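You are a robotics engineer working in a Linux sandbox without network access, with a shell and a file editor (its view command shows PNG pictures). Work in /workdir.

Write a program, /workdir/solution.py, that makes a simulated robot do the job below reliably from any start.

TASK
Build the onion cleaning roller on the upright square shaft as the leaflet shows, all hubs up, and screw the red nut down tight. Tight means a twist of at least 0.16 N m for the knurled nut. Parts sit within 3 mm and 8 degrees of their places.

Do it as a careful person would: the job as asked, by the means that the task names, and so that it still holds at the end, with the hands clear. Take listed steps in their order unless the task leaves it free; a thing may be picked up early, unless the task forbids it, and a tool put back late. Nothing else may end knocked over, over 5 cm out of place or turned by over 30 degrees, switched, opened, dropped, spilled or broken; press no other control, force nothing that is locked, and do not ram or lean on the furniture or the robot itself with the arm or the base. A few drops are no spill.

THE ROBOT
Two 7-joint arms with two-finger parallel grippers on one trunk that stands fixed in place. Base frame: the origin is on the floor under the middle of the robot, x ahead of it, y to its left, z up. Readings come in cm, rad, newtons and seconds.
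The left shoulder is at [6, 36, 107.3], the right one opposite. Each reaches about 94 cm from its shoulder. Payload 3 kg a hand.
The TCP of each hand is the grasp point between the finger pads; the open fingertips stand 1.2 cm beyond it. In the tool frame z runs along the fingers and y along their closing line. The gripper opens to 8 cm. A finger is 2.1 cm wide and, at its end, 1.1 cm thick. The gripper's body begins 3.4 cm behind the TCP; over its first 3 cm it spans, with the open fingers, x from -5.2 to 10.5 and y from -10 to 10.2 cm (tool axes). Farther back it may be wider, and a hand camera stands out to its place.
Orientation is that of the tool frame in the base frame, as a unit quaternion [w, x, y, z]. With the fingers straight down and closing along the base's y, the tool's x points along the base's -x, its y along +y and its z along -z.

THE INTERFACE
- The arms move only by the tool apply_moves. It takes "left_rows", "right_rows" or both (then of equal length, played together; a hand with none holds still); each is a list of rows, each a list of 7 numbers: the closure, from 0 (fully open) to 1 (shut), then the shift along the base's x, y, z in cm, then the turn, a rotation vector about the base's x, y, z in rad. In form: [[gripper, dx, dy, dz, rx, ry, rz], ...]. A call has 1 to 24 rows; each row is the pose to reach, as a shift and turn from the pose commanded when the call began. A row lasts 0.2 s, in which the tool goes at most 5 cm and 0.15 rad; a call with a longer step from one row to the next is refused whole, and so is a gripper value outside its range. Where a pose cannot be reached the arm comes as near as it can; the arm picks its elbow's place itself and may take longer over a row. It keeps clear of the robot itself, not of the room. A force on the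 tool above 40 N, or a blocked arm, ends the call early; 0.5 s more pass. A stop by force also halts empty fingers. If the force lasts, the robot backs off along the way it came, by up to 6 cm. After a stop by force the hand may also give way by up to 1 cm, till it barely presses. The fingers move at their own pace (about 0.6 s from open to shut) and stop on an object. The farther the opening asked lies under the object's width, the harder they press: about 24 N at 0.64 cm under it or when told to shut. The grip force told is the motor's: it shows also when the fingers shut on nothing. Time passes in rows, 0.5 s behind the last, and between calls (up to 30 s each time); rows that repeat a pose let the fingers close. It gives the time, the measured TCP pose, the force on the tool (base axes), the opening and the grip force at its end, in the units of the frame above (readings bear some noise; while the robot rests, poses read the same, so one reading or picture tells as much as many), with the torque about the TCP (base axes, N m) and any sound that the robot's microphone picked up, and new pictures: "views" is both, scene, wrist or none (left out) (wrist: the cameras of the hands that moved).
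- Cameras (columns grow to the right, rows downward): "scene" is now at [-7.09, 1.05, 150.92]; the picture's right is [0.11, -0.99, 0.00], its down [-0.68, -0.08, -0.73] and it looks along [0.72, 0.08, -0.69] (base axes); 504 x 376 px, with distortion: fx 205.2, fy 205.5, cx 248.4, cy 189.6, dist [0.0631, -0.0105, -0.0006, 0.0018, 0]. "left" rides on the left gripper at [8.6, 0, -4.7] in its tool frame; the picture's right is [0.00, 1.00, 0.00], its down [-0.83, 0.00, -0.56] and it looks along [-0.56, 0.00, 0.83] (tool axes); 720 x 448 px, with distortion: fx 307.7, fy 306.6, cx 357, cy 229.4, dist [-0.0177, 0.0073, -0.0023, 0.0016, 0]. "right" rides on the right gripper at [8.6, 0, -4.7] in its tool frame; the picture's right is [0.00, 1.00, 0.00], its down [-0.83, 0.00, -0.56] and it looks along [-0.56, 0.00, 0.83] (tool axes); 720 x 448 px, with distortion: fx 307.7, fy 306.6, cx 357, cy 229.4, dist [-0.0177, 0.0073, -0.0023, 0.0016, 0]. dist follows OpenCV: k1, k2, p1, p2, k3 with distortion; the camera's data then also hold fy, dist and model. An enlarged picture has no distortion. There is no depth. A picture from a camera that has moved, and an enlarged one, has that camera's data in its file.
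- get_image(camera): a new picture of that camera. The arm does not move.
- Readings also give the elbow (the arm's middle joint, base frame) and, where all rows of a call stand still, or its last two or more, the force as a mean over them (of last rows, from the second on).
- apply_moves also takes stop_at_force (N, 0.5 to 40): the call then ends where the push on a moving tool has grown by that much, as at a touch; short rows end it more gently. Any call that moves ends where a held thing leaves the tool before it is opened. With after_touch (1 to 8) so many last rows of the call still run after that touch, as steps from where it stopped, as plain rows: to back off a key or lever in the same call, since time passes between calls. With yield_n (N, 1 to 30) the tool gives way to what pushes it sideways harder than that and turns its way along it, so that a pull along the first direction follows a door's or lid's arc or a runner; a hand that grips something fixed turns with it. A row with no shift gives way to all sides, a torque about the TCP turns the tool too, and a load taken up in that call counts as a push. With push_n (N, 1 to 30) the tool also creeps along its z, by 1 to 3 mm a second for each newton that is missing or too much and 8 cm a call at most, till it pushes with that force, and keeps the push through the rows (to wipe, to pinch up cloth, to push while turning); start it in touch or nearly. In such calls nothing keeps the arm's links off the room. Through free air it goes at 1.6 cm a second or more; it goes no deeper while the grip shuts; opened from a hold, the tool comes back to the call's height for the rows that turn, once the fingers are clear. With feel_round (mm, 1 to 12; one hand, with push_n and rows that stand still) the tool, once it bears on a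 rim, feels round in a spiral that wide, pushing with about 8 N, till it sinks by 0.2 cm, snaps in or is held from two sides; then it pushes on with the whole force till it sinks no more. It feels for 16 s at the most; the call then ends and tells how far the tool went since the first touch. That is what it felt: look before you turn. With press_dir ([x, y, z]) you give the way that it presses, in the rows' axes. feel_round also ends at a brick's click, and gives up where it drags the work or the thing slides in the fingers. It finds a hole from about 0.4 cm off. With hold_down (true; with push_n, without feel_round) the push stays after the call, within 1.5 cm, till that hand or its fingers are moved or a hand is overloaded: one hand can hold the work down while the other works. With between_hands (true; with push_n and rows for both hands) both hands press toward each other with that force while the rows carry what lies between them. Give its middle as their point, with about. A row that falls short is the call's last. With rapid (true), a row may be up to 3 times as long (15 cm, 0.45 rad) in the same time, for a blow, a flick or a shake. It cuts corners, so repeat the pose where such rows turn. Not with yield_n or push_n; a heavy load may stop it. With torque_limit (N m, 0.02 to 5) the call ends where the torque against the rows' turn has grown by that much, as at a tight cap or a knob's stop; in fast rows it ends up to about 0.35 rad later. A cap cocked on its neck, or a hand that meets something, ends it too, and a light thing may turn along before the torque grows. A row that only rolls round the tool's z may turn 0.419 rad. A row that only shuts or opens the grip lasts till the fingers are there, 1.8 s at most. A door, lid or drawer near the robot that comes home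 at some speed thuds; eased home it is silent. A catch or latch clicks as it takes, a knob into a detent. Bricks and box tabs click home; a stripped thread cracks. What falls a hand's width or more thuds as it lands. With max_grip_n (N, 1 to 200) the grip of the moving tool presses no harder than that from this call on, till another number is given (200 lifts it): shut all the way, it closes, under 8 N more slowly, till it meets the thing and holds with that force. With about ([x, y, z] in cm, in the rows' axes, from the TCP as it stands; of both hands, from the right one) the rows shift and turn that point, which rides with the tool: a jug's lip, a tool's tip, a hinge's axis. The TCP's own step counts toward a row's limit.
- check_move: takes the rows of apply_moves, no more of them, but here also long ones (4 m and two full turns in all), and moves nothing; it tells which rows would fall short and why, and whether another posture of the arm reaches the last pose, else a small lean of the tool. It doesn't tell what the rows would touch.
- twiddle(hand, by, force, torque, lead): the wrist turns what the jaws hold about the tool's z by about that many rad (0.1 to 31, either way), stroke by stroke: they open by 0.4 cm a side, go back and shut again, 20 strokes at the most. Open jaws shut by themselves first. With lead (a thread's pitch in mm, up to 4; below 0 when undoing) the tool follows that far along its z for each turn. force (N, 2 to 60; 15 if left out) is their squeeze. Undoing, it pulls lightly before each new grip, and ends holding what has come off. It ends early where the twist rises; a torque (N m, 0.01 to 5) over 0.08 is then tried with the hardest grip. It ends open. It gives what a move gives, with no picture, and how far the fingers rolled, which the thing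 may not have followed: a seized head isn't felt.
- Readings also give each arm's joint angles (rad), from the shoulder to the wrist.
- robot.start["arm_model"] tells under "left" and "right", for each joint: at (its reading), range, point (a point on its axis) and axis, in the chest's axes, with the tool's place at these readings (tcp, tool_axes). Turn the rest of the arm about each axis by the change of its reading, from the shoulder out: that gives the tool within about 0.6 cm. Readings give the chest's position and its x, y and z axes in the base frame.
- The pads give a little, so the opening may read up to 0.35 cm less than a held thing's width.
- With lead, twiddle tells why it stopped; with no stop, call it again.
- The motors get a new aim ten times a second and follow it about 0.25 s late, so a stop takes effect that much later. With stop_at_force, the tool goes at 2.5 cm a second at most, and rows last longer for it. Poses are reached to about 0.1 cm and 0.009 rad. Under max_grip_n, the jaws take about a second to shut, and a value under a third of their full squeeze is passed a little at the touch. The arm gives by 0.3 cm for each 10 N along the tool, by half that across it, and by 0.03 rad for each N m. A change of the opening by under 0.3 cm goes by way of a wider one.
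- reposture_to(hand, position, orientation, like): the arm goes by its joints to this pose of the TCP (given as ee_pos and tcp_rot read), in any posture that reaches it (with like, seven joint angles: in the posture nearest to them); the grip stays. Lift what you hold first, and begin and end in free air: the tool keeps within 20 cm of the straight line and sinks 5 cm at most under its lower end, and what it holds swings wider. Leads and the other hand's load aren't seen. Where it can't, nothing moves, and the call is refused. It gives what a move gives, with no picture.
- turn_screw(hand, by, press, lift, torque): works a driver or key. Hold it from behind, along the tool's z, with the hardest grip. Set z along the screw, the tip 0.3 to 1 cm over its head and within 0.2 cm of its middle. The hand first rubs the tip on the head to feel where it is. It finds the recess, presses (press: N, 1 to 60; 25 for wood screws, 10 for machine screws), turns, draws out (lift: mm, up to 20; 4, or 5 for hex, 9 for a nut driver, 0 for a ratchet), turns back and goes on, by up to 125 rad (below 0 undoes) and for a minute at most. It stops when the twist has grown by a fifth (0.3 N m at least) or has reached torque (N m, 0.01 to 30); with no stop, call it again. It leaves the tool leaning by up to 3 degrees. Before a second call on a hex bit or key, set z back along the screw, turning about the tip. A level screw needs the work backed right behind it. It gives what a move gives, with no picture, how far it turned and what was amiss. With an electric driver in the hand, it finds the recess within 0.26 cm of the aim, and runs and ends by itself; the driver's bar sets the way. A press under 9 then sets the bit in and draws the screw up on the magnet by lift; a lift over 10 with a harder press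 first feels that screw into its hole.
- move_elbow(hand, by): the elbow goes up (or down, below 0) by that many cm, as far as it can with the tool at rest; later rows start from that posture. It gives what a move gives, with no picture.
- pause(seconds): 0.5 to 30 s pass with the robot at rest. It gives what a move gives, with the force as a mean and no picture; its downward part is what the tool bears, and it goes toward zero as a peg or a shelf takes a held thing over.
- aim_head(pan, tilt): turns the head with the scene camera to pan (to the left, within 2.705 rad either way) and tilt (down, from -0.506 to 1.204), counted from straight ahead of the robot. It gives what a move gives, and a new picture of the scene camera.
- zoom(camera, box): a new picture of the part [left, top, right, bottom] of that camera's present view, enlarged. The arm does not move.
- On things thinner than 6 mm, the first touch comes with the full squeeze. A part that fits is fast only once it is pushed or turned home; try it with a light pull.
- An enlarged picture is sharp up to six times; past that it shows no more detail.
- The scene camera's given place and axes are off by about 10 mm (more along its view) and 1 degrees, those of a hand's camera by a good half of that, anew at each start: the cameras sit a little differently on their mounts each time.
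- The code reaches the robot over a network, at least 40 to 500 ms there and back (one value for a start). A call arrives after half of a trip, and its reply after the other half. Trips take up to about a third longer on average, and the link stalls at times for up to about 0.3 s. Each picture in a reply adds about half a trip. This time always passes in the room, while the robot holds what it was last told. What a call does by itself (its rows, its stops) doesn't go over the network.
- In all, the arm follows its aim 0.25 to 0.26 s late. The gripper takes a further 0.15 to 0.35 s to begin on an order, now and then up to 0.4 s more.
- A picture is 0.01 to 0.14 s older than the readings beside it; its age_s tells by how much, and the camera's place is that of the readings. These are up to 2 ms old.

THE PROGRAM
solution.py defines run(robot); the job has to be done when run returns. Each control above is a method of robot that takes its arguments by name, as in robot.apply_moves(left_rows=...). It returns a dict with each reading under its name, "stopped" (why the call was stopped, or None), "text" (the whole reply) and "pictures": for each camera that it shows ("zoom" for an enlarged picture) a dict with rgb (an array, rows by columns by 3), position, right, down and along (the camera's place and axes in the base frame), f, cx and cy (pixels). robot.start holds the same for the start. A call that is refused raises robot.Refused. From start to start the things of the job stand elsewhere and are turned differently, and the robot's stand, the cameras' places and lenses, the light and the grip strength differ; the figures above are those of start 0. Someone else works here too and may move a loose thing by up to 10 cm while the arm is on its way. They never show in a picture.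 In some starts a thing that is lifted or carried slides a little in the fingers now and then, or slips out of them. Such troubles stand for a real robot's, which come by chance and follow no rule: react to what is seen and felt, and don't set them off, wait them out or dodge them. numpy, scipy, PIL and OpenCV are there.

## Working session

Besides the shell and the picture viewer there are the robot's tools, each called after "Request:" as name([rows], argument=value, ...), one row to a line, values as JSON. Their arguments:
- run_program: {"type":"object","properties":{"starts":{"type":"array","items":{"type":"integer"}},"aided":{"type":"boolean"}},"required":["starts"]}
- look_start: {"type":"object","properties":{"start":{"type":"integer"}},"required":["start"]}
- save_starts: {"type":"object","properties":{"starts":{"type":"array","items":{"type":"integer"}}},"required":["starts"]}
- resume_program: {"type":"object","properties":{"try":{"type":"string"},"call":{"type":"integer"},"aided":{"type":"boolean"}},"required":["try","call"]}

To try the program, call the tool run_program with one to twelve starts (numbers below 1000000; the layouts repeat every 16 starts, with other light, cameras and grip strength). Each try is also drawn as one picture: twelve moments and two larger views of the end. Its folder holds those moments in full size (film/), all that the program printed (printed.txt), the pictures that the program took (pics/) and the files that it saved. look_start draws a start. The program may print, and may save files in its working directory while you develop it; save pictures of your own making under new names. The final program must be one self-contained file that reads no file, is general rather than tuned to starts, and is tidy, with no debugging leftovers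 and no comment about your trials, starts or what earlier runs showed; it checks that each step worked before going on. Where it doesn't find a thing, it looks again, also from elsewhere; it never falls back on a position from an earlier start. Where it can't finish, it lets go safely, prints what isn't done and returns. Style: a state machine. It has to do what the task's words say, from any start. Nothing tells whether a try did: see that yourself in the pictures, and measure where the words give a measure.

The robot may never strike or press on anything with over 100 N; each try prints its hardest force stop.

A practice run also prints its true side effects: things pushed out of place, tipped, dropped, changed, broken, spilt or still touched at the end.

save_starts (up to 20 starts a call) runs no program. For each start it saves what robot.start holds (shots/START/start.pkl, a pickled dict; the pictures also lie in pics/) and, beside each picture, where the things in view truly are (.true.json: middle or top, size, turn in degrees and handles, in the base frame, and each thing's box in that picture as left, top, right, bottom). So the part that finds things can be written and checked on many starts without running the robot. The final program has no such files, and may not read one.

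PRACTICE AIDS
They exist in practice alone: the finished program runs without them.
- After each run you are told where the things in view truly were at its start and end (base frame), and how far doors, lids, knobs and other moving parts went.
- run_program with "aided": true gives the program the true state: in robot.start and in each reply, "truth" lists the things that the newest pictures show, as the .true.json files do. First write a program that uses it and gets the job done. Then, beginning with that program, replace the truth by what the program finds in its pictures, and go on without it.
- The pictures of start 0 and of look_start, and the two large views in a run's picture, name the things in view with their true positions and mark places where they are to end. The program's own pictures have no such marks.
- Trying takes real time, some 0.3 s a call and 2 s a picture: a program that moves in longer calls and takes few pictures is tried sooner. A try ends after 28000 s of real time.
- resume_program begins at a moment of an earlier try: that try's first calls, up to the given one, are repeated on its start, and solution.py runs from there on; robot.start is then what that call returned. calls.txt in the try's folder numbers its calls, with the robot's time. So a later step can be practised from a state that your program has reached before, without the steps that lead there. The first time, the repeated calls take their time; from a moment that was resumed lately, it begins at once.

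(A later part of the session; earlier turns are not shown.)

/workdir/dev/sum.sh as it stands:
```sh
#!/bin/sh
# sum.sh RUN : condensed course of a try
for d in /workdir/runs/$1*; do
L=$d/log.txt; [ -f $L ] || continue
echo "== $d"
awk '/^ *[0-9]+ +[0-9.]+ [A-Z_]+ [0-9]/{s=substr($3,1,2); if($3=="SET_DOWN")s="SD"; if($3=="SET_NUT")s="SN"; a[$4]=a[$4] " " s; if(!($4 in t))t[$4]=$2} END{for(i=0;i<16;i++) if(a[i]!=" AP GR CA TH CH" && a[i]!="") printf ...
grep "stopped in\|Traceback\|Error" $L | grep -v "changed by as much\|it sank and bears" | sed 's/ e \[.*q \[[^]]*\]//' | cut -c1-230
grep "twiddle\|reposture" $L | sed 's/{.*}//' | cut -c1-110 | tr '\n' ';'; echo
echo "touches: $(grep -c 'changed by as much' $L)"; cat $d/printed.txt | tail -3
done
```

```bash
cd /workdir && dev/sum.sh 038; grep -n "DRAG" runs/038_start238/log.txt runs/038_start222/log.txt
```

```text
== /workdir/runs/038_start222
0(0): FI SU AP GR CA TH CH | 3(152): AP GR AP AP GR CA TH CH | 4(212): AP AP DR AP GR CA TH CH | 7(393): AP AP GR CA TH CH | 8(438): AP AP DR DR AP AP DR DR DR AP AP DR AP GR CA TH CH | 15(903): AP GR CA SN TI CH | 
  90  218.7    reposture_to  None t: 218.7; 333  999.5    twiddle  None t: 999.5 | fingers rolled: 16.232 | strokes: 6; 334 1062.4    twiddle  None t: 1062.4 | fingers rolled: 15.708 | strokes: 6; 335 1098.8    twiddle  the twist at the wrist rose to the torque asked for t: 1098.8 | fingers rolled: 5.445 ;
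touches: 4
calls 340 sim 1106.8 real 816 cpu 275
== /workdir/runs/038_start238
0(0): FI SU AP GR CA TH CH | 4(196): AP AP DR AP GR CA TH CH | 8(407): AP AP DR DR AP AP DR DR DR AP AP DR DR DR AP AP DR DR DR AP AP DR AP GR CA TH CH | 15(1106): AP GR CA SN TI CH | 
 184  580.5    move right 23 {'push_n': 4, 'press_dir': [0, 0, -1]} [91.1, -30.35, 75.51] stopped in row 20 (right hand): the force on the tool passed its limit at 40 N (the readings are from after the stop); the commanded pose is
 202  681.6    move right 23 {'push_n': 4, 'press_dir': [0, 0, -1]} [91.1, -29.07, 75.49] stopped in row 22 (right hand): the force on the tool passed its limit at 40 N (the readings are from after the stop); the commanded pose is
   2   11.4    reposture_to  None t: 11.4; 153  414.8    reposture_to  None t: 414.8; 357 1211.4    twiddle  None t: 1211.4 | stops so far: 2, the hardest at 40 N | fingers rolled: 18.675 | strok; 358 1277.2    twiddle  None t: 1277.2 | stops so far: 2, the hardest at 40 N | fingers rolled: 15.882 | strok; 359 1303.8    twiddle  the twist at the wrist rose to the torque asked for t: 1303.8 | stops so far: 2, the h;
touches: 4
calls 364 sim 1313.1 real 917 cpu 307
runs/038_start238/log.txt:148:  81  203.6 DRAG 4 yellow star
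runs/038_start238/log.txt:276: 154  416.7 DRAG 8 yellow star
runs/038_start238/log.txt:284: 157  425.5 DRAG 8 yellow star
runs/038_start238/log.txt:307: 172  505.5 DRAG 8 yellow star
runs/038_start238/log.txt:315: 175  514.4 DRAG 8 yellow star
runs/038_start238/log.txt:321: 176  514.4 DRAG 8 yellow star
runs/038_start238/log.txt:346: 190  608.5 DRAG 8 yellow star
runs/038_start238/log.txt:354: 193  617.3 DRAG 8 yellow star
runs/038_start238/log.txt:360: 194  617.3 DRAG 8 yellow star
runs/038_start238/log.txt:385: 208  707.6 DRAG 8 yellow star
runs/038_start238/log.txt:393: 211  715.8 DRAG 8 yellow star
runs/038_start238/log.txt:399: 212  715.8 DRAG 8 yellow star
runs/038_start238/log.txt:421: 226  799.0 DRAG 8 yellow star
runs/038_start222/log.txt:167:  91  220.5 DRAG 4 yellow star
runs/038_start222/log.txt:314: 168  444.7 DRAG 8 yellow star
runs/038_start222/log.txt:322: 171  453.0 DRAG 8 yellow star
runs/038_start222/log.txt:345: 186  527.2 DRAG 8 yellow star
runs/038_start222/log.txt:353: 189  535.8 DRAG 8 yellow star
runs/038_start222/log.txt:359: 190  535.8 DRAG 8 yellow star
runs/038_start222/log.txt:381: 204  622.9 DRAG 8 yellow star
```

```bash
cd /workdir && sed -n 270,445p runs/038_start238/log.txt | tr -s ' ' | sed 's/array//g' | cut -c1-330
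```

```text
 151 407.4 colour 1.0
 151 407.4 APPROACH 8 yellow star
 152 413.1 move right 12 {} [54.93, -35.98, 116.48] e [-0.06 0.05 -0.13 -0.02 0.3 -0.17] F [-0.7, 0.2, -0.6] w 4.43 q [ 0.42 -0.24 -0.38 2.07 -0.09 1.3 0.06] 
 153 414.8 reposture_to {'hand': 'right', 'position': [54.97375, -35.98875, 116.4232784592436], 'orientation': [-0.0003748132187326153, -0.009388837608704223, 0.9999558457698169, -0.0001255156514080816], 'like': [0.0, -0.2, 0.0, 2.1, 0.0, 1.3, 0.0]} None t: 414.8
 154 416.7 move right 6 {} [44.09, -36.05, 116.48] e [ 0.11 -0.06 0.06 0.23 0.35 0.16] F [-0.6, -0.1, 0.3] w 4.43 q [ 0.03 -0.56 -0.02 2.37 -0.01 1.33 -0.01] 
 154 416.7 APPROACH 8 yellow star
 154 416.7 DRAG 8 yellow star
 154 416.7 plan 17 / 150 (1.5, ([ 89.41, -40.65, 99.32, 2.42, 0. , 0.6 ]))
 155 422.9 move right 20 {} [83.44, -40.15, 105.99] e [ 0.01 -0.13 0.04 -0.44 0.2 0.01] F [0.0, 0.6, 0.1] w 8.0 q [ 0.04 0.62 -0.02 1.3 -0.53 1.02 -1.84] 
 156 425.5 move right 9 {} [89.43, -40.67, 99.27] e [ 0.06 -0.08 -0.02 -0.34 0.04 -0.18] F [-1.1, -0.2, -0.1] w 8.0 q [-0.01 0.82 0.01 1.19 -0.59 0.75 -2.06] 
 157 425.5 parts [('yellow', 92.8, -43.6, 0.93)] 0.4
 157 425.5 fit yellow star place [ 92.81 -43.6 74.02] moved [-0. 0.05 0. ] turn [0. 0. 1.05] score 0.82 2.0
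 157 425.5 plan 0 / 4818 None
 157 425.5 plan 0 / 4818 None
 157 425.5 DRAG 8 yellow star
 157 425.5 plan 14 / 150 (1.5, ([ 87.77, -23.51, 99.32, 2.72, 0. , 0.6 ]))
 158 443.1 move right 14 {} [87.71, -23.5, 99.36] e [-0.02 -0.06 0.06 -0.54 -0.27 0.13] F [-0.4, 0.1, -0.6] w 8.0 q [ 0.12 0.76 0.1 1.29 -0.66 0.67 -2.11] 
 159 443.1 parts [('blue', 91.9, -25.4, 0.9)] 0.4
 159 443.1 fit blue star place [ 91.94 -25.27 74.02] moved [0.03 0.09 0. ] turn [ 0. 0. 18.1] score 0.74 2.8
 159 443.1 plan 5 / 4818 (1.02, ([ 85.14, -25.82, 76.9 , 3.22, 0. , 0.8 ]))
 160 457.9 move right 12 {} [85.13, -25.91, 104.47] e [ 0.03 -0.15 0.08 -0.21 -0.13 0.03] F [0.0, -0.1, -0.5] w 8.0 q [-0.17 0.58 0.29 1.64 -0.68 0.17 -2.58] 
 161 462.7 move right 20 {'stop_at_force': 6} [85.1, -25.73, 94.67] e [-0. 0.02 0.1 -0.25 -0.12 0.15] F [-0.5, 0.4, -0.8] w 8.0 q [-0.01 0.73 0.07 1.61 -0.81 0. -2.39] 
 162 467.5 move right 20 {'stop_at_force': 6} [85.05, -25.81, 84.76] e [-0.06 -0.06 0.02 -0.2 -0.1 0.06] F [0.0, -0.7, 0.8] w 8.0 q [ 0.17 0.94 -0.18 1.52 -0.83 -0.17 -2.23] 
 163 471.0 move right 14 {'stop_at_force': 6} [85.09, -25.84, 78.39] e [-0.03 -0.08 0.04 -0.2 -0.07 0.09] F [-0.6, -0.3, 0.5] w 8.0 q [ 0.24 1.11 -0.3 1.42 -0.77 -0.25 -2.18] 
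 164 475.4 move right 18 {'stop_at_force': 6} [91.92, -29.84, 78.32] e [-0.13 -0.08 -0.03 -0.24 -0.05 0.21] F [-1.5, 1.0, -0.4] w 8.0 q [-0.11 1.32 0.2 1.01 -0.81 0.04 -2.57] 
 165 477.7 move right 7 {'stop_at_force': 4} [92.03, -29.82, 77.22] e [-0.04 -0.06 0.06 -0.2 -0.03 0.13] F [0.0, -0.4, -0.6] w 8.0 q [-0.11 1.36 0.21 0.97 -0.81 0.05 -2.58] 
 166 483.0 move right 23 {'push_n': 4, 'press_dir': [0, 0, -1]} [85.13, -25.78, 76.69] e [-0.01 -0.02 -0.47 0.02 -0.53 -0.04] F [0.1, -0.5, 4.6] w 8.0 q [ 0.27 1.17 -0.36 1.37 -0.77 -0.28 -2.11] 
 167 487.6 move right 19 {} [85.1, -25.85, 104.27] e [-0.05 -0.05 -0.62 -0.02 -0.18 -0.08] F [0.7, -0.5, 0.5] w 8.0 q [-0.21 0.59 0.35 1.63 -0.77 0.2 -2.52] 
 167 487.6 plan 32 / 150 (1.5, ([ 80.48, -21.58, 99.32, 3.22, 0. , 0.6 ]))
 168 490.7 move right 10 {} [80.59, -21.59, 99.27] e [ 0.07 -0.05 -0.6 -0.21 -0.21 -0.05] F [-0.1, -0.5, 0.0] w 8.0 q [-0.2 0.57 0.42 1.73 -0.72 0.35 -2.52] 
 169 490.7 parts [('blue', 84.9, -21.4, 0.89)] 0.3
 169 490.7 fit blue star place [ 84.83 -21.29 74.02] moved [-0.02 0.09 0. ] turn [ 0. 0. 14.4] score 0.73 2.3
 169 490.7 APPROACH 8 yellow star
 170 499.7 move right 20 {} [65.49, -29.89, 111.4] e [-0.06 0.1 -0.61 -0.03 0.39 -0. ] F [0.2, -0.6, 0.1] w 8.0 q [-0.06 0.19 0.25 1.71 -0.27 1.36 -1.08] 
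 171 503.5 move right 15 {} [55.01, -36.01, 116.38] e [ 0.02 -0.03 -0.61 0.4 0.14 0.03] F [1.3, 0.6, 0.8] w 8.0 q [-0.16 -0.23 0.15 2.08 0.04 1.29 -0.05] 
 172 505.5 move right 6 {} [44.02, -35.85, 116.57] e [ 0.03 0.13 -0.43 0.22 0.35 0.14] F [-0.5, -0.1, -0.3] w 8.0 q [-0.14 -0.57 0.12 2.38 0.07 1.33 -0.08] 
 172 505.5 APPROACH 8 yellow star
 172 505.5 DRAG 8 yellow star
 172 505.5 plan 17 / 150 (1.5, ([ 89.4 , -40.6 , 99.32, 2.42, 0. , 0.6 ]))
 173 511.9 move right 20 {} [83.46, -39.92, 105.93] e [-0.02 0.09 -0.61 -0.28 0.35 0.11] F [-1.4, -0.1, 0.0] w 8.0 q [-0.06 0.63 0.14 1.29 -0.62 1.05 -1.8 ] 
 174 514.4 move right 9 {} [89.48, -40.54, 99.36] e [ 0.07 0.09 -0.53 -0.32 -0.06 -0.04] F [0.1, -0.5, 0.1] w 8.0 q [-0.1 0.83 0.14 1.18 -0.71 0.78 -2.02] 
 175 514.4 parts [('yellow', 92.8, -43.6, 0.93)] 0.3
 175 514.4 fit yellow star place [ 92.8 -43.6 74.02] moved [-0.01 0. 0. ] turn [0. 0. 0.99] score 0.82 2.0
 175 514.4 plan 0 / 4818 None
 175 514.4 plan 0 / 4818 None
 175 514.4 DRAG 8 yellow star
 175 514.4 plan 12 / 150 (1.5, ([ 89.4 , -40.6 , 99.32, 2.42, 0. , 0.6 ]))
 176 514.4 parts [('yellow', 92.8, -43.6, 0.93)] 0.3
 176 514.4 fit yellow star place [ 92.8 -43.6 74.02] moved [-0.01 -0. 0. ] turn [0. 0. 1.01] score 0.82 1.9
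 176 514.4 plan 0 / 4818 None
 176 514.4 plan 0 / 4818 None
 176 514.4 DRAG 8 yellow star
 176 514.4 plan 12 / 150 (1.5, ([ 89.4 , -40.6 , 99.32, 2.42, 0. , 0.6 ]))
 177 514.4 parts [('yellow', 92.8, -43.6, 0.93)] 0.4
 177 514.4 fit yellow star place [ 92.8 -43.6 74.02] moved [-0.01 -0. 0. ] turn [0. 0. 1.05] score 0.82 2.6
 177 514.4 plan 2 / 4818 (0.01, ([ 91.16, -27.64, 76.07, 3.42, 0. , 0.4 ]))
 178 556.2 move right 15 {} [91.13, -27.65, 104.45] e [-0.02 0.02 -0.53 -0.28 -0.2 0.06] F [0.4, -0.3, 0.3] w 8.0 q [-0.18 1. 0.57 0.82 -0.46 1.02 -3.2 ] 
 179 561.0 move right 20 {'stop_at_force': 6} [91.13, -27.64, 94.4] e [-0.02 0.03 -0.63 -0.28 -0.2 0.06] F [-0.3, 0.0, 0.1] w 8.0 q [-0.2 1.06 0.54 0.96 -0.49 0.82 -3.16] 
 180 565.8 move right 20 {'stop_at_force': 6} [91.13, -27.71, 84.47] e [-0.03 -0.04 -0.62 -0.29 -0.19 0.07] F [-0.3, 0.5, 0.0] w 8.0 q [-0.18 1.22 0.5 0.93 -0.52 0.7 -3.16] 
 181 569.6 move right 15 {'stop_at_force': 6} [91.17, -27.63, 77.43] e [ 0.01 0.03 -0.71 -0.31 -0.18 0.08] F [0.7, -0.1, 0.0] w 8.0 q [-0.13 1.4 0.47 0.77 -0.52 0.67 -3.19] 
 182 573.9 move right 18 {'stop_at_force': 6} [91.19, -35.68, 77.58] e [ 0.03 -0.02 -0.58 -0.47 -0.07 0.18] F [0.3, 0.2, 0.5] w 8.0 q [-0.25 1.38 0.5 0.81 -0.5 0.66 -3.31] 
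 183 575.9 move right 8 {'stop_at_force': 4} [91.18, -35.63, 77.07] e [ 0.02 0.03 0. -0.88 0.1 0.35] F [1.8, 1.5, 2.6] w 8.0 q [-0.24 1.39 0.49 0.8 -0.5 0.67 -3.31] stopped in row 6 (right hand): the force on the tool changed by as much as was asked; the commanded pose now lies on the row's line, as far along as the tool got 
 184 580.5 move right 23 {'push_n': 4, 'press_dir': [0, 0, -1]} [91.1, -30.35, 75.51] e [0. 0. 0. 0. 0. 0.] F [-0.6, 0.5, 1.6] w 8.0 q [-0.16 1.44 0.48 0.74 -0.5 0.66 -3.25] stopped in row 20 (right hand): the force on the tool passed its limit at 40 N (the readings are from after the stop); the commanded pose is now the measure
 185 585.3 move right 20 {} [91.13, -27.6, 104.37] e [-0.03 0.04 -0.05 -0.12 0.08 0.18] F [-0.5, 0.5, -0.1] w 8.0 q [-0.17 0.99 0.56 0.83 -0.44 1.02 -3.2 ] 
 185 585.3 plan 16 / 150 (1.21, ([ 88.21, -38.22, 99.32, 3.12, 0. , 0.6 ]))
 186 588.4 move right 10 {} [88.18, -38.24, 99.23] e [-0.04 0. -0.12 0.06 0.1 0.04] F [0.4, -0.2, -0.7] w 8.0 q [-0.37 0.76 0.42 1.43 -0.53 0.44 -2.84] 
 187 588.4 parts [('yellow', 92.7, -43.6, 0.94)] 0.4
 187 588.4 fit yellow star place [ 92.86 -39.21 74.02] moved [ 0.12 -0.9 0. ] turn [ 0. 0. -36.63] score 0.16 1.9
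 187 588.4 fit yellow star place [ 93.73 -39.16 75.05] moved [ 0.99 -0.85 0.44] turn [ 25.55 -5.93 -29.22] score 0.21 1.7
 187 588.4 fit yellow star place [ 92.77 -39.21 75.82] moved [ 0.03 -0.89 0. ] turn [ 0. 0. -41.18] score 0.22 2.1
 187 588.4 fit yellow star place [ 92.75 -39.23 75.76] moved [ 0.01 -0.92 -0.66] turn [-14. -15.88 -40.15] score 0.23 2.0
 187 588.4 APPROACH 8 yellow star
 188 602.9 move right 20 {} [68.2, -36.97, 111.76] e [ 0.15 -0.09 0.01 -0.06 0.23 0.08] F [-1.1, 0.4, -0.1] w 8.0 q [-0.08 0.26 0.15 1.6 -0.26 1.39 -1.11] 
 189 606.5 move right 14 {} [55.06, -36.05, 116.44] e [ 0.1 -0.07 -0.01 -0.08 -0.25 0.21] F [-0.7, -0.3, -0.3] w 8.0 q [-0.12 -0.23 0.1 2.08 0.02 1.28 -0.04] 
 190 608.5 move right 6 {} [43.87, -35.94, 116.34] e [-0.08 0.03 -0.11 -0.1 -0.29 0.23] F [-0.1, 0.7, -0.2] w 8.0 q [-0.1 -0.58 0.08 2.39 0.04 1.32 -0.07] 
 190 608.5 APPROACH 8 yellow star
 190 608.5 DRAG 8 yellow star
 190 608.5 plan 17 / 150 (1.5, ([ 89.33, -40.62, 99.32, 2.42, 0. , 0.6 ]))
 191 614.7 move right 20 {} [83.41, -40.15, 106.08] e [ 0.01 -0.15 0.05 -0.05 0.35 0.18] F [-0.2, 0.3, -0.5] w 8.0 q [-0.04 0.62 0.1 1.3 -0.6 1.04 -1.81] 
 192 617.3 move right 9 {} [89.29, -40.65, 99.44] e [-0.03 -0.06 0.08 -0.06 0.23 0. ] F [0.0, 0.0, -0.1] w 8.0 q [-0.08 0.81 0.11 1.19 -0.68 0.77 -2.03] 
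 193 617.3 parts [('yellow', 92.7, -43.6, 0.94)] 0.4
 193 617.3 fit yellow star place [ 92.79 -43.61 74.02] moved [0.04 0. 0. ] turn [0. 0. 1.11] score 0.82 2.4
 193 617.3 plan 0 / 4818 None
 193 617.3 plan 0 / 4818 None
 193 617.3 DRAG 8 yellow star
 193 617.3 plan 12 / 150 (1.5, ([ 89.33, -40.62, 99.32, 2.42, 0. , 0.6 ]))
 194 617.3 parts [('yellow', 92.7, -43.6, 0.93)] 0.4
 194 617.3 fit yellow star place [ 92.79 -43.61 74.02] moved [0.05 0. 0. ] turn [0. 0. 1.13] score 0.82 2.1
 194 617.3 plan 0 / 4818 None
 194 617.3 plan 0 / 4818 None
 194 617.3 DRAG 8 yellow star
 194 617.3 plan 12 / 150 (1.5, ([ 89.33, -40.62, 99.32, 2.42, 0. , 0.6 ]))
 195 617.3 parts [('yellow', 92.7, -43.6, 0.93)] 0.3
 195 617.3 fit yellow star place [ 92.79 -43.61 74.02] moved [0.04 0. 0. ] turn [0. 0. 1.13] score 0.82 1.8
 195 617.3 plan 1 / 4818 (0.0, ([ 91.14, -27.65, 76.07, 3.42, 0. , 0.4 ]))
 196 656.9 move right 15 {} [91.17, -27.63, 104.37] e [ 0.04 -0.02 -0.06 -0.16 0.06 -0.11] F [0.2, 0.2, 0.4] w 8.0 q [-0.17 0.99 0.55 0.83 -0.43 1.01 -3.2 ] 
 197 661.7 move right 20 {'stop_at_force': 6} [91.13, -27.69, 94.46] e [ 0. -0.08 -0.03 -0.16 0.06 -0.12] F [0.5, 0.4, 0.6] w 8.0 q [-0.19 1.06 0.52 0.97 -0.47 0.81 -3.17] 
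 198 666.7 move right 20 {'stop_at_force': 6} [91.25, -27.53, 84.64] e [ 0.12 0.08 0.09 -0.16 0.05 -0.15] F [-0.2, 0.0, -0.2] w 8.0 q [-0.16 1.22 0.47 0.92 -0.49 0.7 -3.17] 
 199 670.4 move right 15 {'stop_at_force': 6} [91.1, -27.72, 77.59] e [-0.01 -0.1 0.01 -0.17 0.05 -0.2 ] F [-0.1, 0.0, 0.5] w 8.0 q [-0.13 1.38 0.45 0.8 -0.5 0.65 -3.19] 
 200 674.6 move right 17 {'stop_at_force': 6} [91.12, -35.65, 77.6] e [ 0.01 -0.04 0.02 -0.18 0.05 -0.23] F [-0.8, -0.1, 0.1] w 8.0 q [-0.25 1.36 0.48 0.83 -0.48 0.64 -3.31] 
 201 676.5 move right 8 {'stop_at_force': 4} [91.18, -35.59, 77.04] e [ 0.06 0.02 0. -0.62 0.32 0.05] F [-0.4, 2.5, 1.0] w 8.0 q [-0.24 1.38 0.48 0.81 -0.48 0.65 -3.31] stopped in row 6 (right hand): the force on the tool changed by as much as was asked; the commanded pose now lies on the row's line, as far along as the tool got
 202 681.6 move right 23 {'push_n': 4, 'press_dir': [0, 0, -1]} [91.1, -29.07, 75.49] e [0. 0. 0. 0. 0. 0.] F [0.5, 0.6, 1.3] w 7.98 q [-0.13 1.44 0.46 0.73 -0.48 0.65 -3.24] stopped in row 22 (right hand): the force on the tool passed its limit at 40 N (the readings are from after the stop); the commanded pose is now the measur
 203 686.4 move right 20 {} [91.22, -27.8, 104.39] e [ 0.08 -0.15 -0.03 -0.08 -0.05 -0. ] F [0.7, -0.5, -0.3] w 8.02 q [-0.17 0.99 0.54 0.82 -0.42 1.02 -3.21] 
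 203 686.4 plan 16 / 150 (1.21, ([ 88.39, -38.28, 99.32, 3.42, 0. , 0.6 ]))
 204 689.1 move right 9 {} [88.32, -38.33, 99.45] e [-0.03 -0.12 0.11 -0.22 0.13 0.01] F [0.3, 1.3, 0.9] w 8.02 q [-0.51 0.83 0.61 1.4 -0.4 0.48 -3.31] 
 205 689.1 parts [('yellow', 92.8, -43.5, 0.95)] 0.3
 205 689.1 fit yellow star place [ 92.32 -37.93 74.02] moved [-0.43 -0.9 0. ] turn [ 0. 0. -3.28] score 0.12 1.6
 205 689.1 fit yellow star place [ 93.67 -38.27 74.44] moved [ 0.91 -1.24 -0.17] turn [-2.74 4.38 -7.98] score 0.13 1.6
 205 689.1 fit yellow star place [ 92.99 -37.93 75.82] moved [ 0.24 -0.9 0. ] turn [ 0. 0. -27.67] score 0.13 1.6
 205 689.1 fit yellow star place [ 93.19 -37.99 75.88] moved [ 0.44 -0.96 -0.54] turn [-14.37 -7.03 -30.52] score 0.15 1.5
 205 689.1 APPROACH 8 yellow star
 206 701.6 move right 20 {} [69.39, -36.94, 111.27] e [-0.04 -0.04 0.08 -0.02 0.18 0.25] F [0.4, -0.5, -0.5] w 8.02 q [-0.11 0.27 0.2 1.62 -0.32 1.31 -1.33] 
 207 705.6 move right 16 {} [55.1, -36.02, 116.36] e [ 0.12 -0.11 -0.01 0.09 -0.26 0.22] F [-0.7, -1.5, -0.7] w 8.02 q [-0.15 -0.23 0.14 2.08 0.03 1.28 -0.05] 
 208 707.6 move right 6 {} [43.98, -35.85, 116.26] e [ 0.02 0.05 -0.12 -0.03 -0.3 0.36] F [0.0, 0.2, -0.7] w 8.02 q [-0.13 -0.57 0.11 2.39 0.06 1.32 -0.08] 
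 208 707.6 APPROACH 8 yellow star
 208 707.6 DRAG 8 yellow star
 208 707.6 plan 17 / 150 (1.5, ([ 89.34, -40.55, 99.32, 2.42, 0. , 0.6 ]))
 209 713.3 move right 20 {} [83.41, -39.99, 105.95] e [ 0.01 -0.1 -0.02 0.2 0.36 -0.06] F [-0.7, 0.9, -0.2] w 8.02 q [-0.05 0.62 0.13 1.3 -0.62 1.05 -1.8 ] 
 210 715.8 move right 9 {} [89.31, -40.55, 99.3] e [-0.01 -0.07 -0.02 -0.2 0.19 -0.23] F [0.4, 0.5, 0.1] w 8.02 q [-0.09 0.82 0.13 1.19 -0.7 0.77 -2.02] 
 211 715.8 parts [('yellow', 92.8, -43.5, 0.93)] 0.3
 211 715.8 fit yellow star place [ 92.79 -43.59 74.02] moved [ 0.04 -0.05 0. ] turn [0. 0. 1.14] score 0.82 1.8
 211 715.8 plan 0 / 4818 None
 211 715.8 plan 0 / 4818 None
 211 715.8 DRAG 8 yellow star
 211 715.8 plan 12 / 150 (1.5, ([ 89.34, -40.55, 99.32, 2.42, 0. , 0.6 ]))
 212 715.8 parts [('yellow', 92.8, -43.7, 0.93)] 0.3
 212 715.8 fit yellow star place [ 92.8 -43.6 74.02] moved [0.04 0.09 0. ] turn [0. 0. 1.12] score 0.82 1.7
 212 715.8 plan 0 / 4818 None
 212 715.8 plan 0 / 4818 None
 212 715.8 DRAG 8 yellow star
 212 715.8 plan 12 / 150 (1.5, ([ 89.34, -40.55, 99.32, 2.42, 0. , 0.6 ]))
 213 715.8 parts [('yellow', 92.8, -43.7, 0.93)] 0.4
 213 715.8 fit yellow star place [ 92.8 -43.6 74.02] moved [0.04 0.09 0. ] turn [0. 0. 1.1] score 0.82 2.0
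 213 715.8 plan 2 / 4818 (0.02, ([ 91.15, -27.64, 76.07, 3.42, 0. , 0.4 ]))
 214 751.8 move right 15 {} [91.17, -27.58, 104.5] e [ 0.04 -0.01 0.08 -0.18 0.18 0.08] F [-0.7, -1.4, 0.6] w 8.02 q [-0.17 1. 0.56 0.81 -0.45 1.03 -3.2 ] 
 215 756.6 move right 20 {'stop_at_force': 6} [91.17, -27.68, 94.49] e [ 0.04 -0.11 0.02 -0.26 0.17 -0.06] F [-0.6, 0.1, 0.1] w 8.02 q [-0.2 1.07 0.53 0.96 -0.48 0.83 -3.17] 
 216 761.4 move right 20 {'stop_at_force': 6} [91.21, -27.65, 84.51] e [ 0.08 -0.08 -0.01 -0.27 0.18 -0.07] F [0.0, -0.9, 0.9] w 8.02 q [-0.17 1.23 0.49 0.92 -0.51 0.7 -3.17] 
 217 765.1 move right 15 {'stop_at_force': 6} [91.12, -27.71, 77.61] e [ 0. -0.14 0.05 -0.19 0.21 0.04] F [0.1, -0.5, -0.5] w 8.02 q [-0.13 1.39 0.47 0.79 -0.51 0.66 -3.19] 
 218 769.3 move right 17 {'stop_at_force': 6} [91.22, -35.64, 77.51] e [ 0.1 -0.08 -0.05 -0.19 0.22 0.04] F [0.2, 0.9, 0.0] w 8.02 q [-0.25 1.38 0.5 0.81 -0.49 0.66 -3.31] 
 219 771.3 move right 7 {'stop_at_force': 4} [91.21, -35.62, 76.78] e [ 0.1 -0.06 -0. -0.21 0.33 0.05] F [0.3, 0.3, -0.1] w 8.02 q [-0.24 1.4 0.49 0.79 -0.49 0.66 -3.32] stopped in row 6 (right hand): the force on the tool changed by as much as was asked; the commanded pose now lies on the row's line, as far along as the tool go
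 220 776.7 move right 23 {'push_n': 4, 'press_dir': [0, 0, -1]} [91.21, -27.75, 76.24] e [ 0.09 -0.19 -0.54 -0.55 0.17 0.09] F [-0.9, -0.4, 3.8] w 8.02 q [-0.11 1.44 0.46 0.72 -0.5 0.67 -3.21] 
 221 781.3 move right 19 {} [91.12, -27.43, 104.07] e [ 0.06 0.02 -0.89 -0.41 0.15 0.13] F [-0.4, 0.5, 0.3] w 8.02 q [-0.17 0.99 0.55 0.84 -0.43 1. -3.2 ] 
 221 781.3 plan 16 / 150 (1.23, ([ 88.5 , -36.97, 99.32, 3.42, 0. , 0.6 ]))
 222 784.5 move right 11 {} [88.39, -36.88, 99.24] e [-0.04 -0. -0.8 0.04 0.19 0.1 ] F [-0.1, -0.2, 0.6] w 8.02 q [-0.5 0.83 0.62 1.4 -0.41 0.47 -3.28] 
 223 784.5 parts [('yellow', 92.7, -35.9, 0.93)] 0.3
 223 784.5 fit yellow star place [ 92.75 -35.78 74.02] moved [0.04 0.08 0. ] turn [0. 0. 0.53] score 0.80 2.2
 223 784.5 APPROACH 8 yellow star
 224 793.1 move right 20 {} [69.56, -36.5, 111.24] e [ 0.11 -0.16 -0.72 0.28 -0.22 -0.02] F [0.0, 0.2, 0.2] w 8.02 q [-0.11 0.27 0.2 1.62 -0.32 1.31 -1.31] 
 225 797.1 move right 16 {} [54.96, -36.1, 116.39] e [ 0.04 -0.19 -0.76 -0.02 -0.26 0.07] F [-0.1, -0.5, 0.4] w 8.02 q [-0.15 -0.23 0.14 2.08 0.03 1.29 -0.05] 
 226 799.0 move right 6 {} [44.03, -35.99, 116.25] e [ 0.1 -0.1 -0.91 -0.04 -0.26 0.06] F [-0.4, 0.1, 0.4] w 8.02 q [-0.14 -0.57 0.11 2.39 0.06 1.32 -0.08] 
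 226 799.0 APPROACH 8 yellow star
 226 799.0 DRAG 8 yellow star
 226 799.0 plan 18 / 150 (1.5, ([ 89.34, -32.79, 99.32, 2.42, 0. , 0.6 ]))
 227 805.4 move right 20 {} [83.48, -33.28, 105.99] e [ 0.12 -0.17 -0.75 0.23 0.24 0.07] F [1.1, -0.9, 0.2] w 8.02 q [ 0.02 0.65 0.17 1.24 -0.65 1.12 -1.72] 
 228 808.0 move right 9 {} [89.28, -32.68, 99.43] e [ 0.01 -0. -0.66 0.01 0.25 -0.08] F [0.4, -0.1, -0.3] w 8.02 q [ 0. 0.84 0.17 1.14 -0.75 0.86 -1.92] 
 229 808.0 parts [('yellow', 92.8, -35.8, 0.93)] 0.3
 229 808.0 fit yellow star place [ 92.77 -35.81 74.02] moved [ 0.02 -0.03 0. ] turn [0. 0. 0.83] score 0.82 1.6
 229 808.0 plan 4 / 5 (0.45, ([ 63.91, -17.5 , 96.76, 3.16, 0. , 0.15]))
 229 808.0 plan 0 / 4818 None
 229 808.0 plan 3 / 5 (1.31, ([ 63.92, -17.47, 96.76, 2.41, 0. , 0.15]))
 229 808.0 plan 1 / 4818 (0.11, ([ 80.82, -28.2 , 75.97, 3.62, 0. , 0.2 ]))
 230 824.4 move right 18 {} [80.75, -28.24, 104.47] e [-0. -0.14 -0.7 -0.24 0.06 -0.02] F [1.2, -0.3, 0.3] w 8.02 q [-0.43 0.68 0.72 1.37 -0.41 1.05 -3.32] 
 231 829.3 move right 20 {'stop_at_force': 6} [80.78, -28.23, 94.58] e [ 0.02 -0.13 -0.61 -0.24 0.05 -0.03] F [-0.2, 0.3, -0.5] w 8.02 q [-0.41 0.78 0.66 1.46 -0.48 0.87 -3.29] 
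 232 834.1 move right 20 {'stop_at_force': 6} [80.82, -28.17, 84.52] e [ 0.06 -0.07 -0.67 -0.22 -0.08 -0.04] F [-0.4, 0.8, 1.0] w 8.02 q [-0.36 0.93 0.58 1.46 -0.56 0.72 -3.25] 
 233 838.1 move right 16 {'stop_at_force': 6} [80.86, -28.18, 77.48] e [ 0.09 -0.08 -0.71 -0.25 -0.01 -0.06] F [0.0, 0.3, 0.6] w 8.02 q [-0.32 1.06 0.52 1.41 -0.6 0.64 -3.24] 
 234 842.2 move right 17 {'stop_at_force': 6} [87.69, -32.2, 77.49] e [ 0. -0.1 -0.7 -0.07 0.14 0.07] F [0.4, 0.8, 0.3] w 8.02 q [-0.24 1.32 0.54 0.88 -0.53 0.88 -3.43] 
 235 844.6 move right 8 {'stop_at_force': 4} [87.76, -32.16, 76.29] e [ 0.07 -0.06 -0.7 -0.13 0.01 -0.06] F [-0.3, 0.7, -0.5] w 8.02 q [-0.23 1.35 0.53 0.84 -0.53 0.88 -3.44] 
 236 850.0 move right 23 {'push_n': 4, 'press_dir': [0, 0, -1]} [80.85, -28.18, 76.12] e [ 0.08 -0.08 -0.87 -0.33 -0.16 0.03] F [0.7, -0.8, 3.8] w 8.02 q [-0.31 1.08 0.51 1.39 -0.61 0.62 -3.24] 
 237 854.5 move right 19 {} [80.75, -28.19, 104.2] e [ 0.02 -0.07 -1.08 -0.29 0.19 0.19] F [-0.2, -0.3, 0.7] w 8.02 q [-0.42 0.69 0.71 1.36 -0.41 1.06 -3.32] 
 237 854.5 plan 33 / 150 (1.23, ([ 81.42, -32.61, 99.32, 3.32, 0. , 0.6 ]))
 238 858.4 move right 14 {} [81.43, -32.62, 99.35] e [ 0.06 -0.08 -0.95 -0.01 0.04 -0.14] F [-0.4, -0.2, 0.0] w 8.02 q [-0.49 0.59 0.56 1.77 -0.52 0.29 -2.96] 
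 239 858.4 parts [('yellow', 85.9, -31.9, 0.93)] 0.4
 239 858.4 fit yellow star place [ 85.87 -31.91 74.02] moved [-0.01 0.04 0. ] turn [ 0. 0. -0.01] score 0.80 2.0
 239 858.4 APPROACH 8 yellow star
 239 858.4 plan 3 / 5 (1.3, ([ 63.92, -17.47, 96.76, 2.42, 0. , 0.15]))
 240 866.9 move right 20 {} [85.08, -31.17, 87.02] e [ 0.09 -0.06 -0.75 -0.08 0.12 0.24] F [0.1, -0.7, 1.6] w 4.59 q [-0.11 1. 0.32 1.1 -0.45 1. -2.15] 
```

```bash
cd /workdir && cat dev/resume.py | head -60; cat dev/common.py | head -60; cat dev/mockall.sh; sed -n 1,200p dev/mock.py; cat dev/ed.py; nproc
```

```text
# resume.py RUN CALL [extra.py]  -> builds solution.py that goes on from that checkpoint
import sys, glob, pickle, base64, zlib, os, re, numpy as np
run,n=sys.argv[1],int(sys.argv[2]); d=glob.glob('/workdir/runs/%s*'%run)[0]
s=int(re.search(r'start(\d+)',d).group(1))
ck=pickle.load(open(d+'/ck.pkl','rb'))[n]
st=pickle.load(open(d+'/first.pkl','rb'))
blob=base64.b64encode(zlib.compress(pickle.dumps((ck,st)))).decode()
code='''
import base64, zlib
_ck, _st = _pk.loads(zlib.decompress(base64.b64decode("%s"))); _ck = _pk.loads(_ck)
_init = Job.__init__; _jrun = Job.run
def _i(self, robot):
    robot.start = {**_st, **{k: v for k, v in robot.start.items() if k not in ('pictures', 'arm_model')}}
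    for p in _st['pictures'].values(): p['rgb'] = np.zeros(p['shape'], 'u1')
    _init(self, robot); _N[0] = %d
    for h, d in zip(self.hands, _ck['hands']): h.__dict__.update(d); h.read(robot.start)
    self.hand = self.hands[HANDS.index(_ck['hand'])]; self.step = _ck['step']; self.held = _ck['held']; self.__dict__.update(_ck['extra'])
    self.room = Room(None, None); self.room.__dict__.update(_ck['room'])
    self.room.parts = [Part({k.name: k for k in STEPS}[k], p, s) for k, p, s in _ck['parts']]
Job.__init__ = _i
Job.run = lambda self: _jrun(self, State[_ck['state'].upper()])
'''%(blob,n)
if len(sys.argv)>3: code+=open(sys.argv[3]).read()
open('/tmp/extra.py','w').write(code); os.system('/workdir/build.sh /tmp/extra.py'); print(os.path.basename(d),pickle.loads(ck)['state'],pickle.loads(ck)['step'])
import sys, glob, pickle, json, time, types, os
import numpy as np, cv2
np.set_printoptions(precision=2, suppress=True, linewidth=170)
src=''.join(open(f).read()+'\n\n' for f in sorted(glob.glob('/workdir/src/*.py')))
S=types.ModuleType('S'); sys.modules['S']=S; exec(compile(src,'S','exec'),S.__dict__)
globals().update({k:v for k,v in S.__dict__.items() if not k.startswith('__')})
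def start(s): return pickle.load(open('/workdir/shots/%d/start.pkl'%s,'rb'))
def truth(s):
    seen={}
    for c in ['scene','left','right']:
        for t in json.load(open('/workdir/shots/%d/pics/000_%s.true.json'%(s,c)))['things']: seen[tuple(t['centre'])]=t
    return list(seen.values())
KN={k.name:k for k in STEPS}
def rgb(log): return np.clip(np.exp(log)-10,0,255).astype('u1')
def sheet(ims,cols,out='/workdir/v/a.png'):
    h=max(i.shape[0] for i in ims); w=max(i.shape[1] for i in ims); rows=(len(ims)+cols-1)//cols
    M=np.zeros((rows*h,cols*w,3),np.uint8)
    for k,i in enumerate(ims): M[k//cols*h:k//cols*h+i.shape[0],k%cols*w:k%cols*w+i.shape[1]]=i
    cv2.imwrite(out,M[...,::-1])
def draw(view,kind,place,axes,hidden=None,col=(0,255,0)):
    im=np.ascontiguousarray(view.picture['rgb']).copy()
    if im.mean()<90: im=np.clip(im*1.5,0,255).astype('u1')
    if hidden is not None: im[hidden]=im[hidden]//2+np.array([60,0,60],'u1')
    eye=axes.T@(view.place-place)
    point,tangent,face,wall=np.moveaxis(OUTLINES[kind],1,0)
    vis=np.zeros(len(point),bool)
    for n in (face,wall): vis|=n@eye>np.sum(point*n,-1)+0.1
    for u in view.project(point[vis]@axes.T+place): cv2.circle(im,(int(u[0]*16),int(u[1]*16)),20,col,-1,cv2.LINE_AA,4)
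    return im
def log(run):
    d=glob.glob('/workdir/runs/%s*'%run)[0]
    return pickle.load(open(d+'/log.pkl','rb'))
def vw(e):
    p=dict(e['pic']); p['rgb']=cv2.imdecode(p.pop('png'),1); return View(p,e['mount'])
def tr(e,name,place):
    c=[t for t in e['truth'] or [] if t['name']==name]
    return min(c,key=lambda t:np.linalg.norm(np.array(t['centre'])-place)) if c else None
#!/bin/sh
export OMP_NUM_THREADS=1 OPENBLAS_NUM_THREADS=1
cd /workdir/dev
printf '%s\n' "$@" | xargs -P2 -I{} sh -c 'timeout ${T:-500} python3 mock.py {} || echo "{} timeout"'
"""Kinematic dry run of the state machine: mock.py [jitter seed] layouts"""
from common import *
L=pickle.load(open('/workdir/dev/layouts.pkl','rb'))
class R: pass
def dry(s,seed=0,step=None,x=0,y=0,mode=0):
    r=R(); r.start=start(s); job=Job(r); P,B=L[s]; P=P.copy(); P[2]=74; B=B.copy(); B[2]=74
    rng=np.random.default_rng(seed*100+s)
    room=job.room=Room(P,B); room.yaw=0
    true=[Part(KN[t['name']],np.r_[t['centre'][:2],74.],1,turn_z(np.radians(t['yaw']))) for t in truth(s)]
    if seed:
        room.parts=true
        for p in true:
            p.axes=turn_z(rng.uniform(0,7))
            for _ in range(20):
                q=p.place+np.r_[rng.uniform(-4,4,2),0]
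                if room.can_slide(p,q-p.place) and np.linalg.norm(q-P)>10: p.place=q; break
    worst=[9,9]; out=[]
    for h in job.hands:
        h.shaft=P,room.yaw
        def play(poses,h=h,**o):
            for p in poses:
                J=h.joints[None]
                for _ in range(2): J=h.arm.toward(J,p[None])
                h.joints=J[0]; c,rad=h.arm.balls(J,finger_balls(h.opening))
                b=(room.board_distance(c)-rad).min(); sl=h.arm.slack(J,p[None])[0]
                if os.environ.get('V') and (b<-0.05 or sl<-.11): print(job._s,job.step,h.name,p,J[0],h.arm.forward(J)[0][0])
                if b<-0.05 or sl<-.11: out.append('!%s:%s(b%.1f s%.2f)'%(job._s,h.name[0],b,sl)) if not out or not out[-1].startswith('!') else 0
                worst[0]=min(worst[0],b); worst[1]=min(worst[1],sl)
            if 'push_n' in o and job._s=='drag': job._t.place=job._t.place+(poses[-1]-h.pose)[:3]; out.append('by%s'%(poses[-1]-h.pose)[:2].round(1)); job._t.axes=job._t.tilt.T@job._t.axes; job._t.place[2]=74
            h.pose=h.measured=np.array(poses[-1]); h.opening=OPENING*(1-h.closure)
            if h.closure==1: h.opening=6 if job._s=='turn_over' else 2*job.kind.grip_radius-.1
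            return True
        def unwind(h=h):
            h.joints=h.imagined(h.pose,np.array(PLAIN_POSTURE)).joints; out.append('U')
        h.unwind=unwind; h.play=play; h.look=lambda:None
    def inspect(part,view):
        t=min(true,key=lambda t:np.linalg.norm(t.place-part.place)+9*(t.kind is not part.kind)); job._t=t
        n=Part(t.kind,t.place.copy(),1,t.axes); room.parts=distinct([n],[p for p in room.parts if p is not part]); return n
    job.inspect=job.relist=inspect; job.measure_held=lambda:None
    def survey():
        deep, wide = ((0, 21), (-10, 27), (10, 29))[(job.tries[State.SURVEY] - 1) % 3]
        for side in (-1,0,1):
            spot=room.middle + deep * room.back + side * wide * np.cross(room.back, UP)
            job.use(job.by_distance(spot)[0]); job.look_down_at(spot,42)
        room.parts=[Part(t.kind,t.place.copy(),1) for t in true]; return State.APPROACH
    job.survey=survey
    def fos():
        true.remove(job._t); return Part(job.kind,room.on_shaft(job.seat),axes=np.eye(3))
    job.find_on_shaft=fos
    def tighten(): job.fitted=True; job.let_go(); return State.CHECK
    job.tighten=tighten
    for st in State:
        n=st.name.lower()
        if hasattr(job,n):
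            def g(f=getattr(job,n),n=n):
                job._s=n
                if n in('drag','set_down') or n=='survey' and job.step: out.append('%s%d%s'%(n.upper(),job.step,str(job.to_drag[0][0].place[:2].round())+job.to_drag[0][1].name[0] if n=='drag' else ''))
                if os.environ.get('V') and n in('approach','carry','drag'): print(n,job.step,job.hand.name,job.hand.pose,job.hand.joints)
                if n=='approach' and job.tries[State.APPROACH]>1: out.append('A%d'%job.step)
                if n=='grip' and job.contact[5]>.35: out.append('%d:%s%.2f'%(job.step,job.part.place[:2].round(),job.contact[5]))
                if n=='turn_over': out.append('TURN%s%s->%s'%(job.hand.name[0],job.contact[[0,1,3]].round(1),job.tipping[-1][[0,1,3]].round(1))); job._t.place=np.r_[job.tipping[-1][:2],74.]; job._t.axes=np.eye(3)
                return f()
            setattr(job,n,g)
    t0=time.time(); job._s='start'; job.use(job.by_distance(P)[0])
    if step is not None:
        for k in STEPS[:step]: true.remove(min((t for t in true if t.kind is k),key=lambda t:np.linalg.norm(t.place-P)))
        t=min((t for t in true if t.kind is STEPS[step]),key=lambda t:np.linalg.norm(t.place-P)); t.place=np.r_[x,y,74.]
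        if mode&2: d=(t.place-P)/np.linalg.norm(t.place-P); t.place[2]+=.6; t.axes=turn(np.cross(UP,d)*.18)@t.axes
        if mode&1: t.axes=t.axes@DOWN
        true[:]=[u for u in true if u is t or np.linalg.norm(u.place-t.place)>u.kind.radius+t.kind.radius and (u.kind is not t.kind)]
        job.step=step; room.stack=job.seat; room.stack_radius=max([2.9]+[k.radius for k in STEPS[:step]]); out.append('%d@%d,%d'%(step,x,y))
        def check(): return State.DONE
        job.check=check
    try: job.run(State.SURVEY); res='ok'
    except Stuck as e: res='**STUCK %d %s**'%(job.step,e)
    print(s,seed,res,round(time.time()-t0),np.array(worst),' '.join(out),flush=True)
if __name__=='__main__':
    for a in sys.argv[1:]:
        dry(*map(int,a.split(':')))
def sub(f,a,b):
    f='/workdir/src/'+f if '/' not in f else f
    s=open(f).read(); assert s.count(a)==1,(f,a,s.count(a)); open(f,'w').write(s.replace(a,b))
2
```

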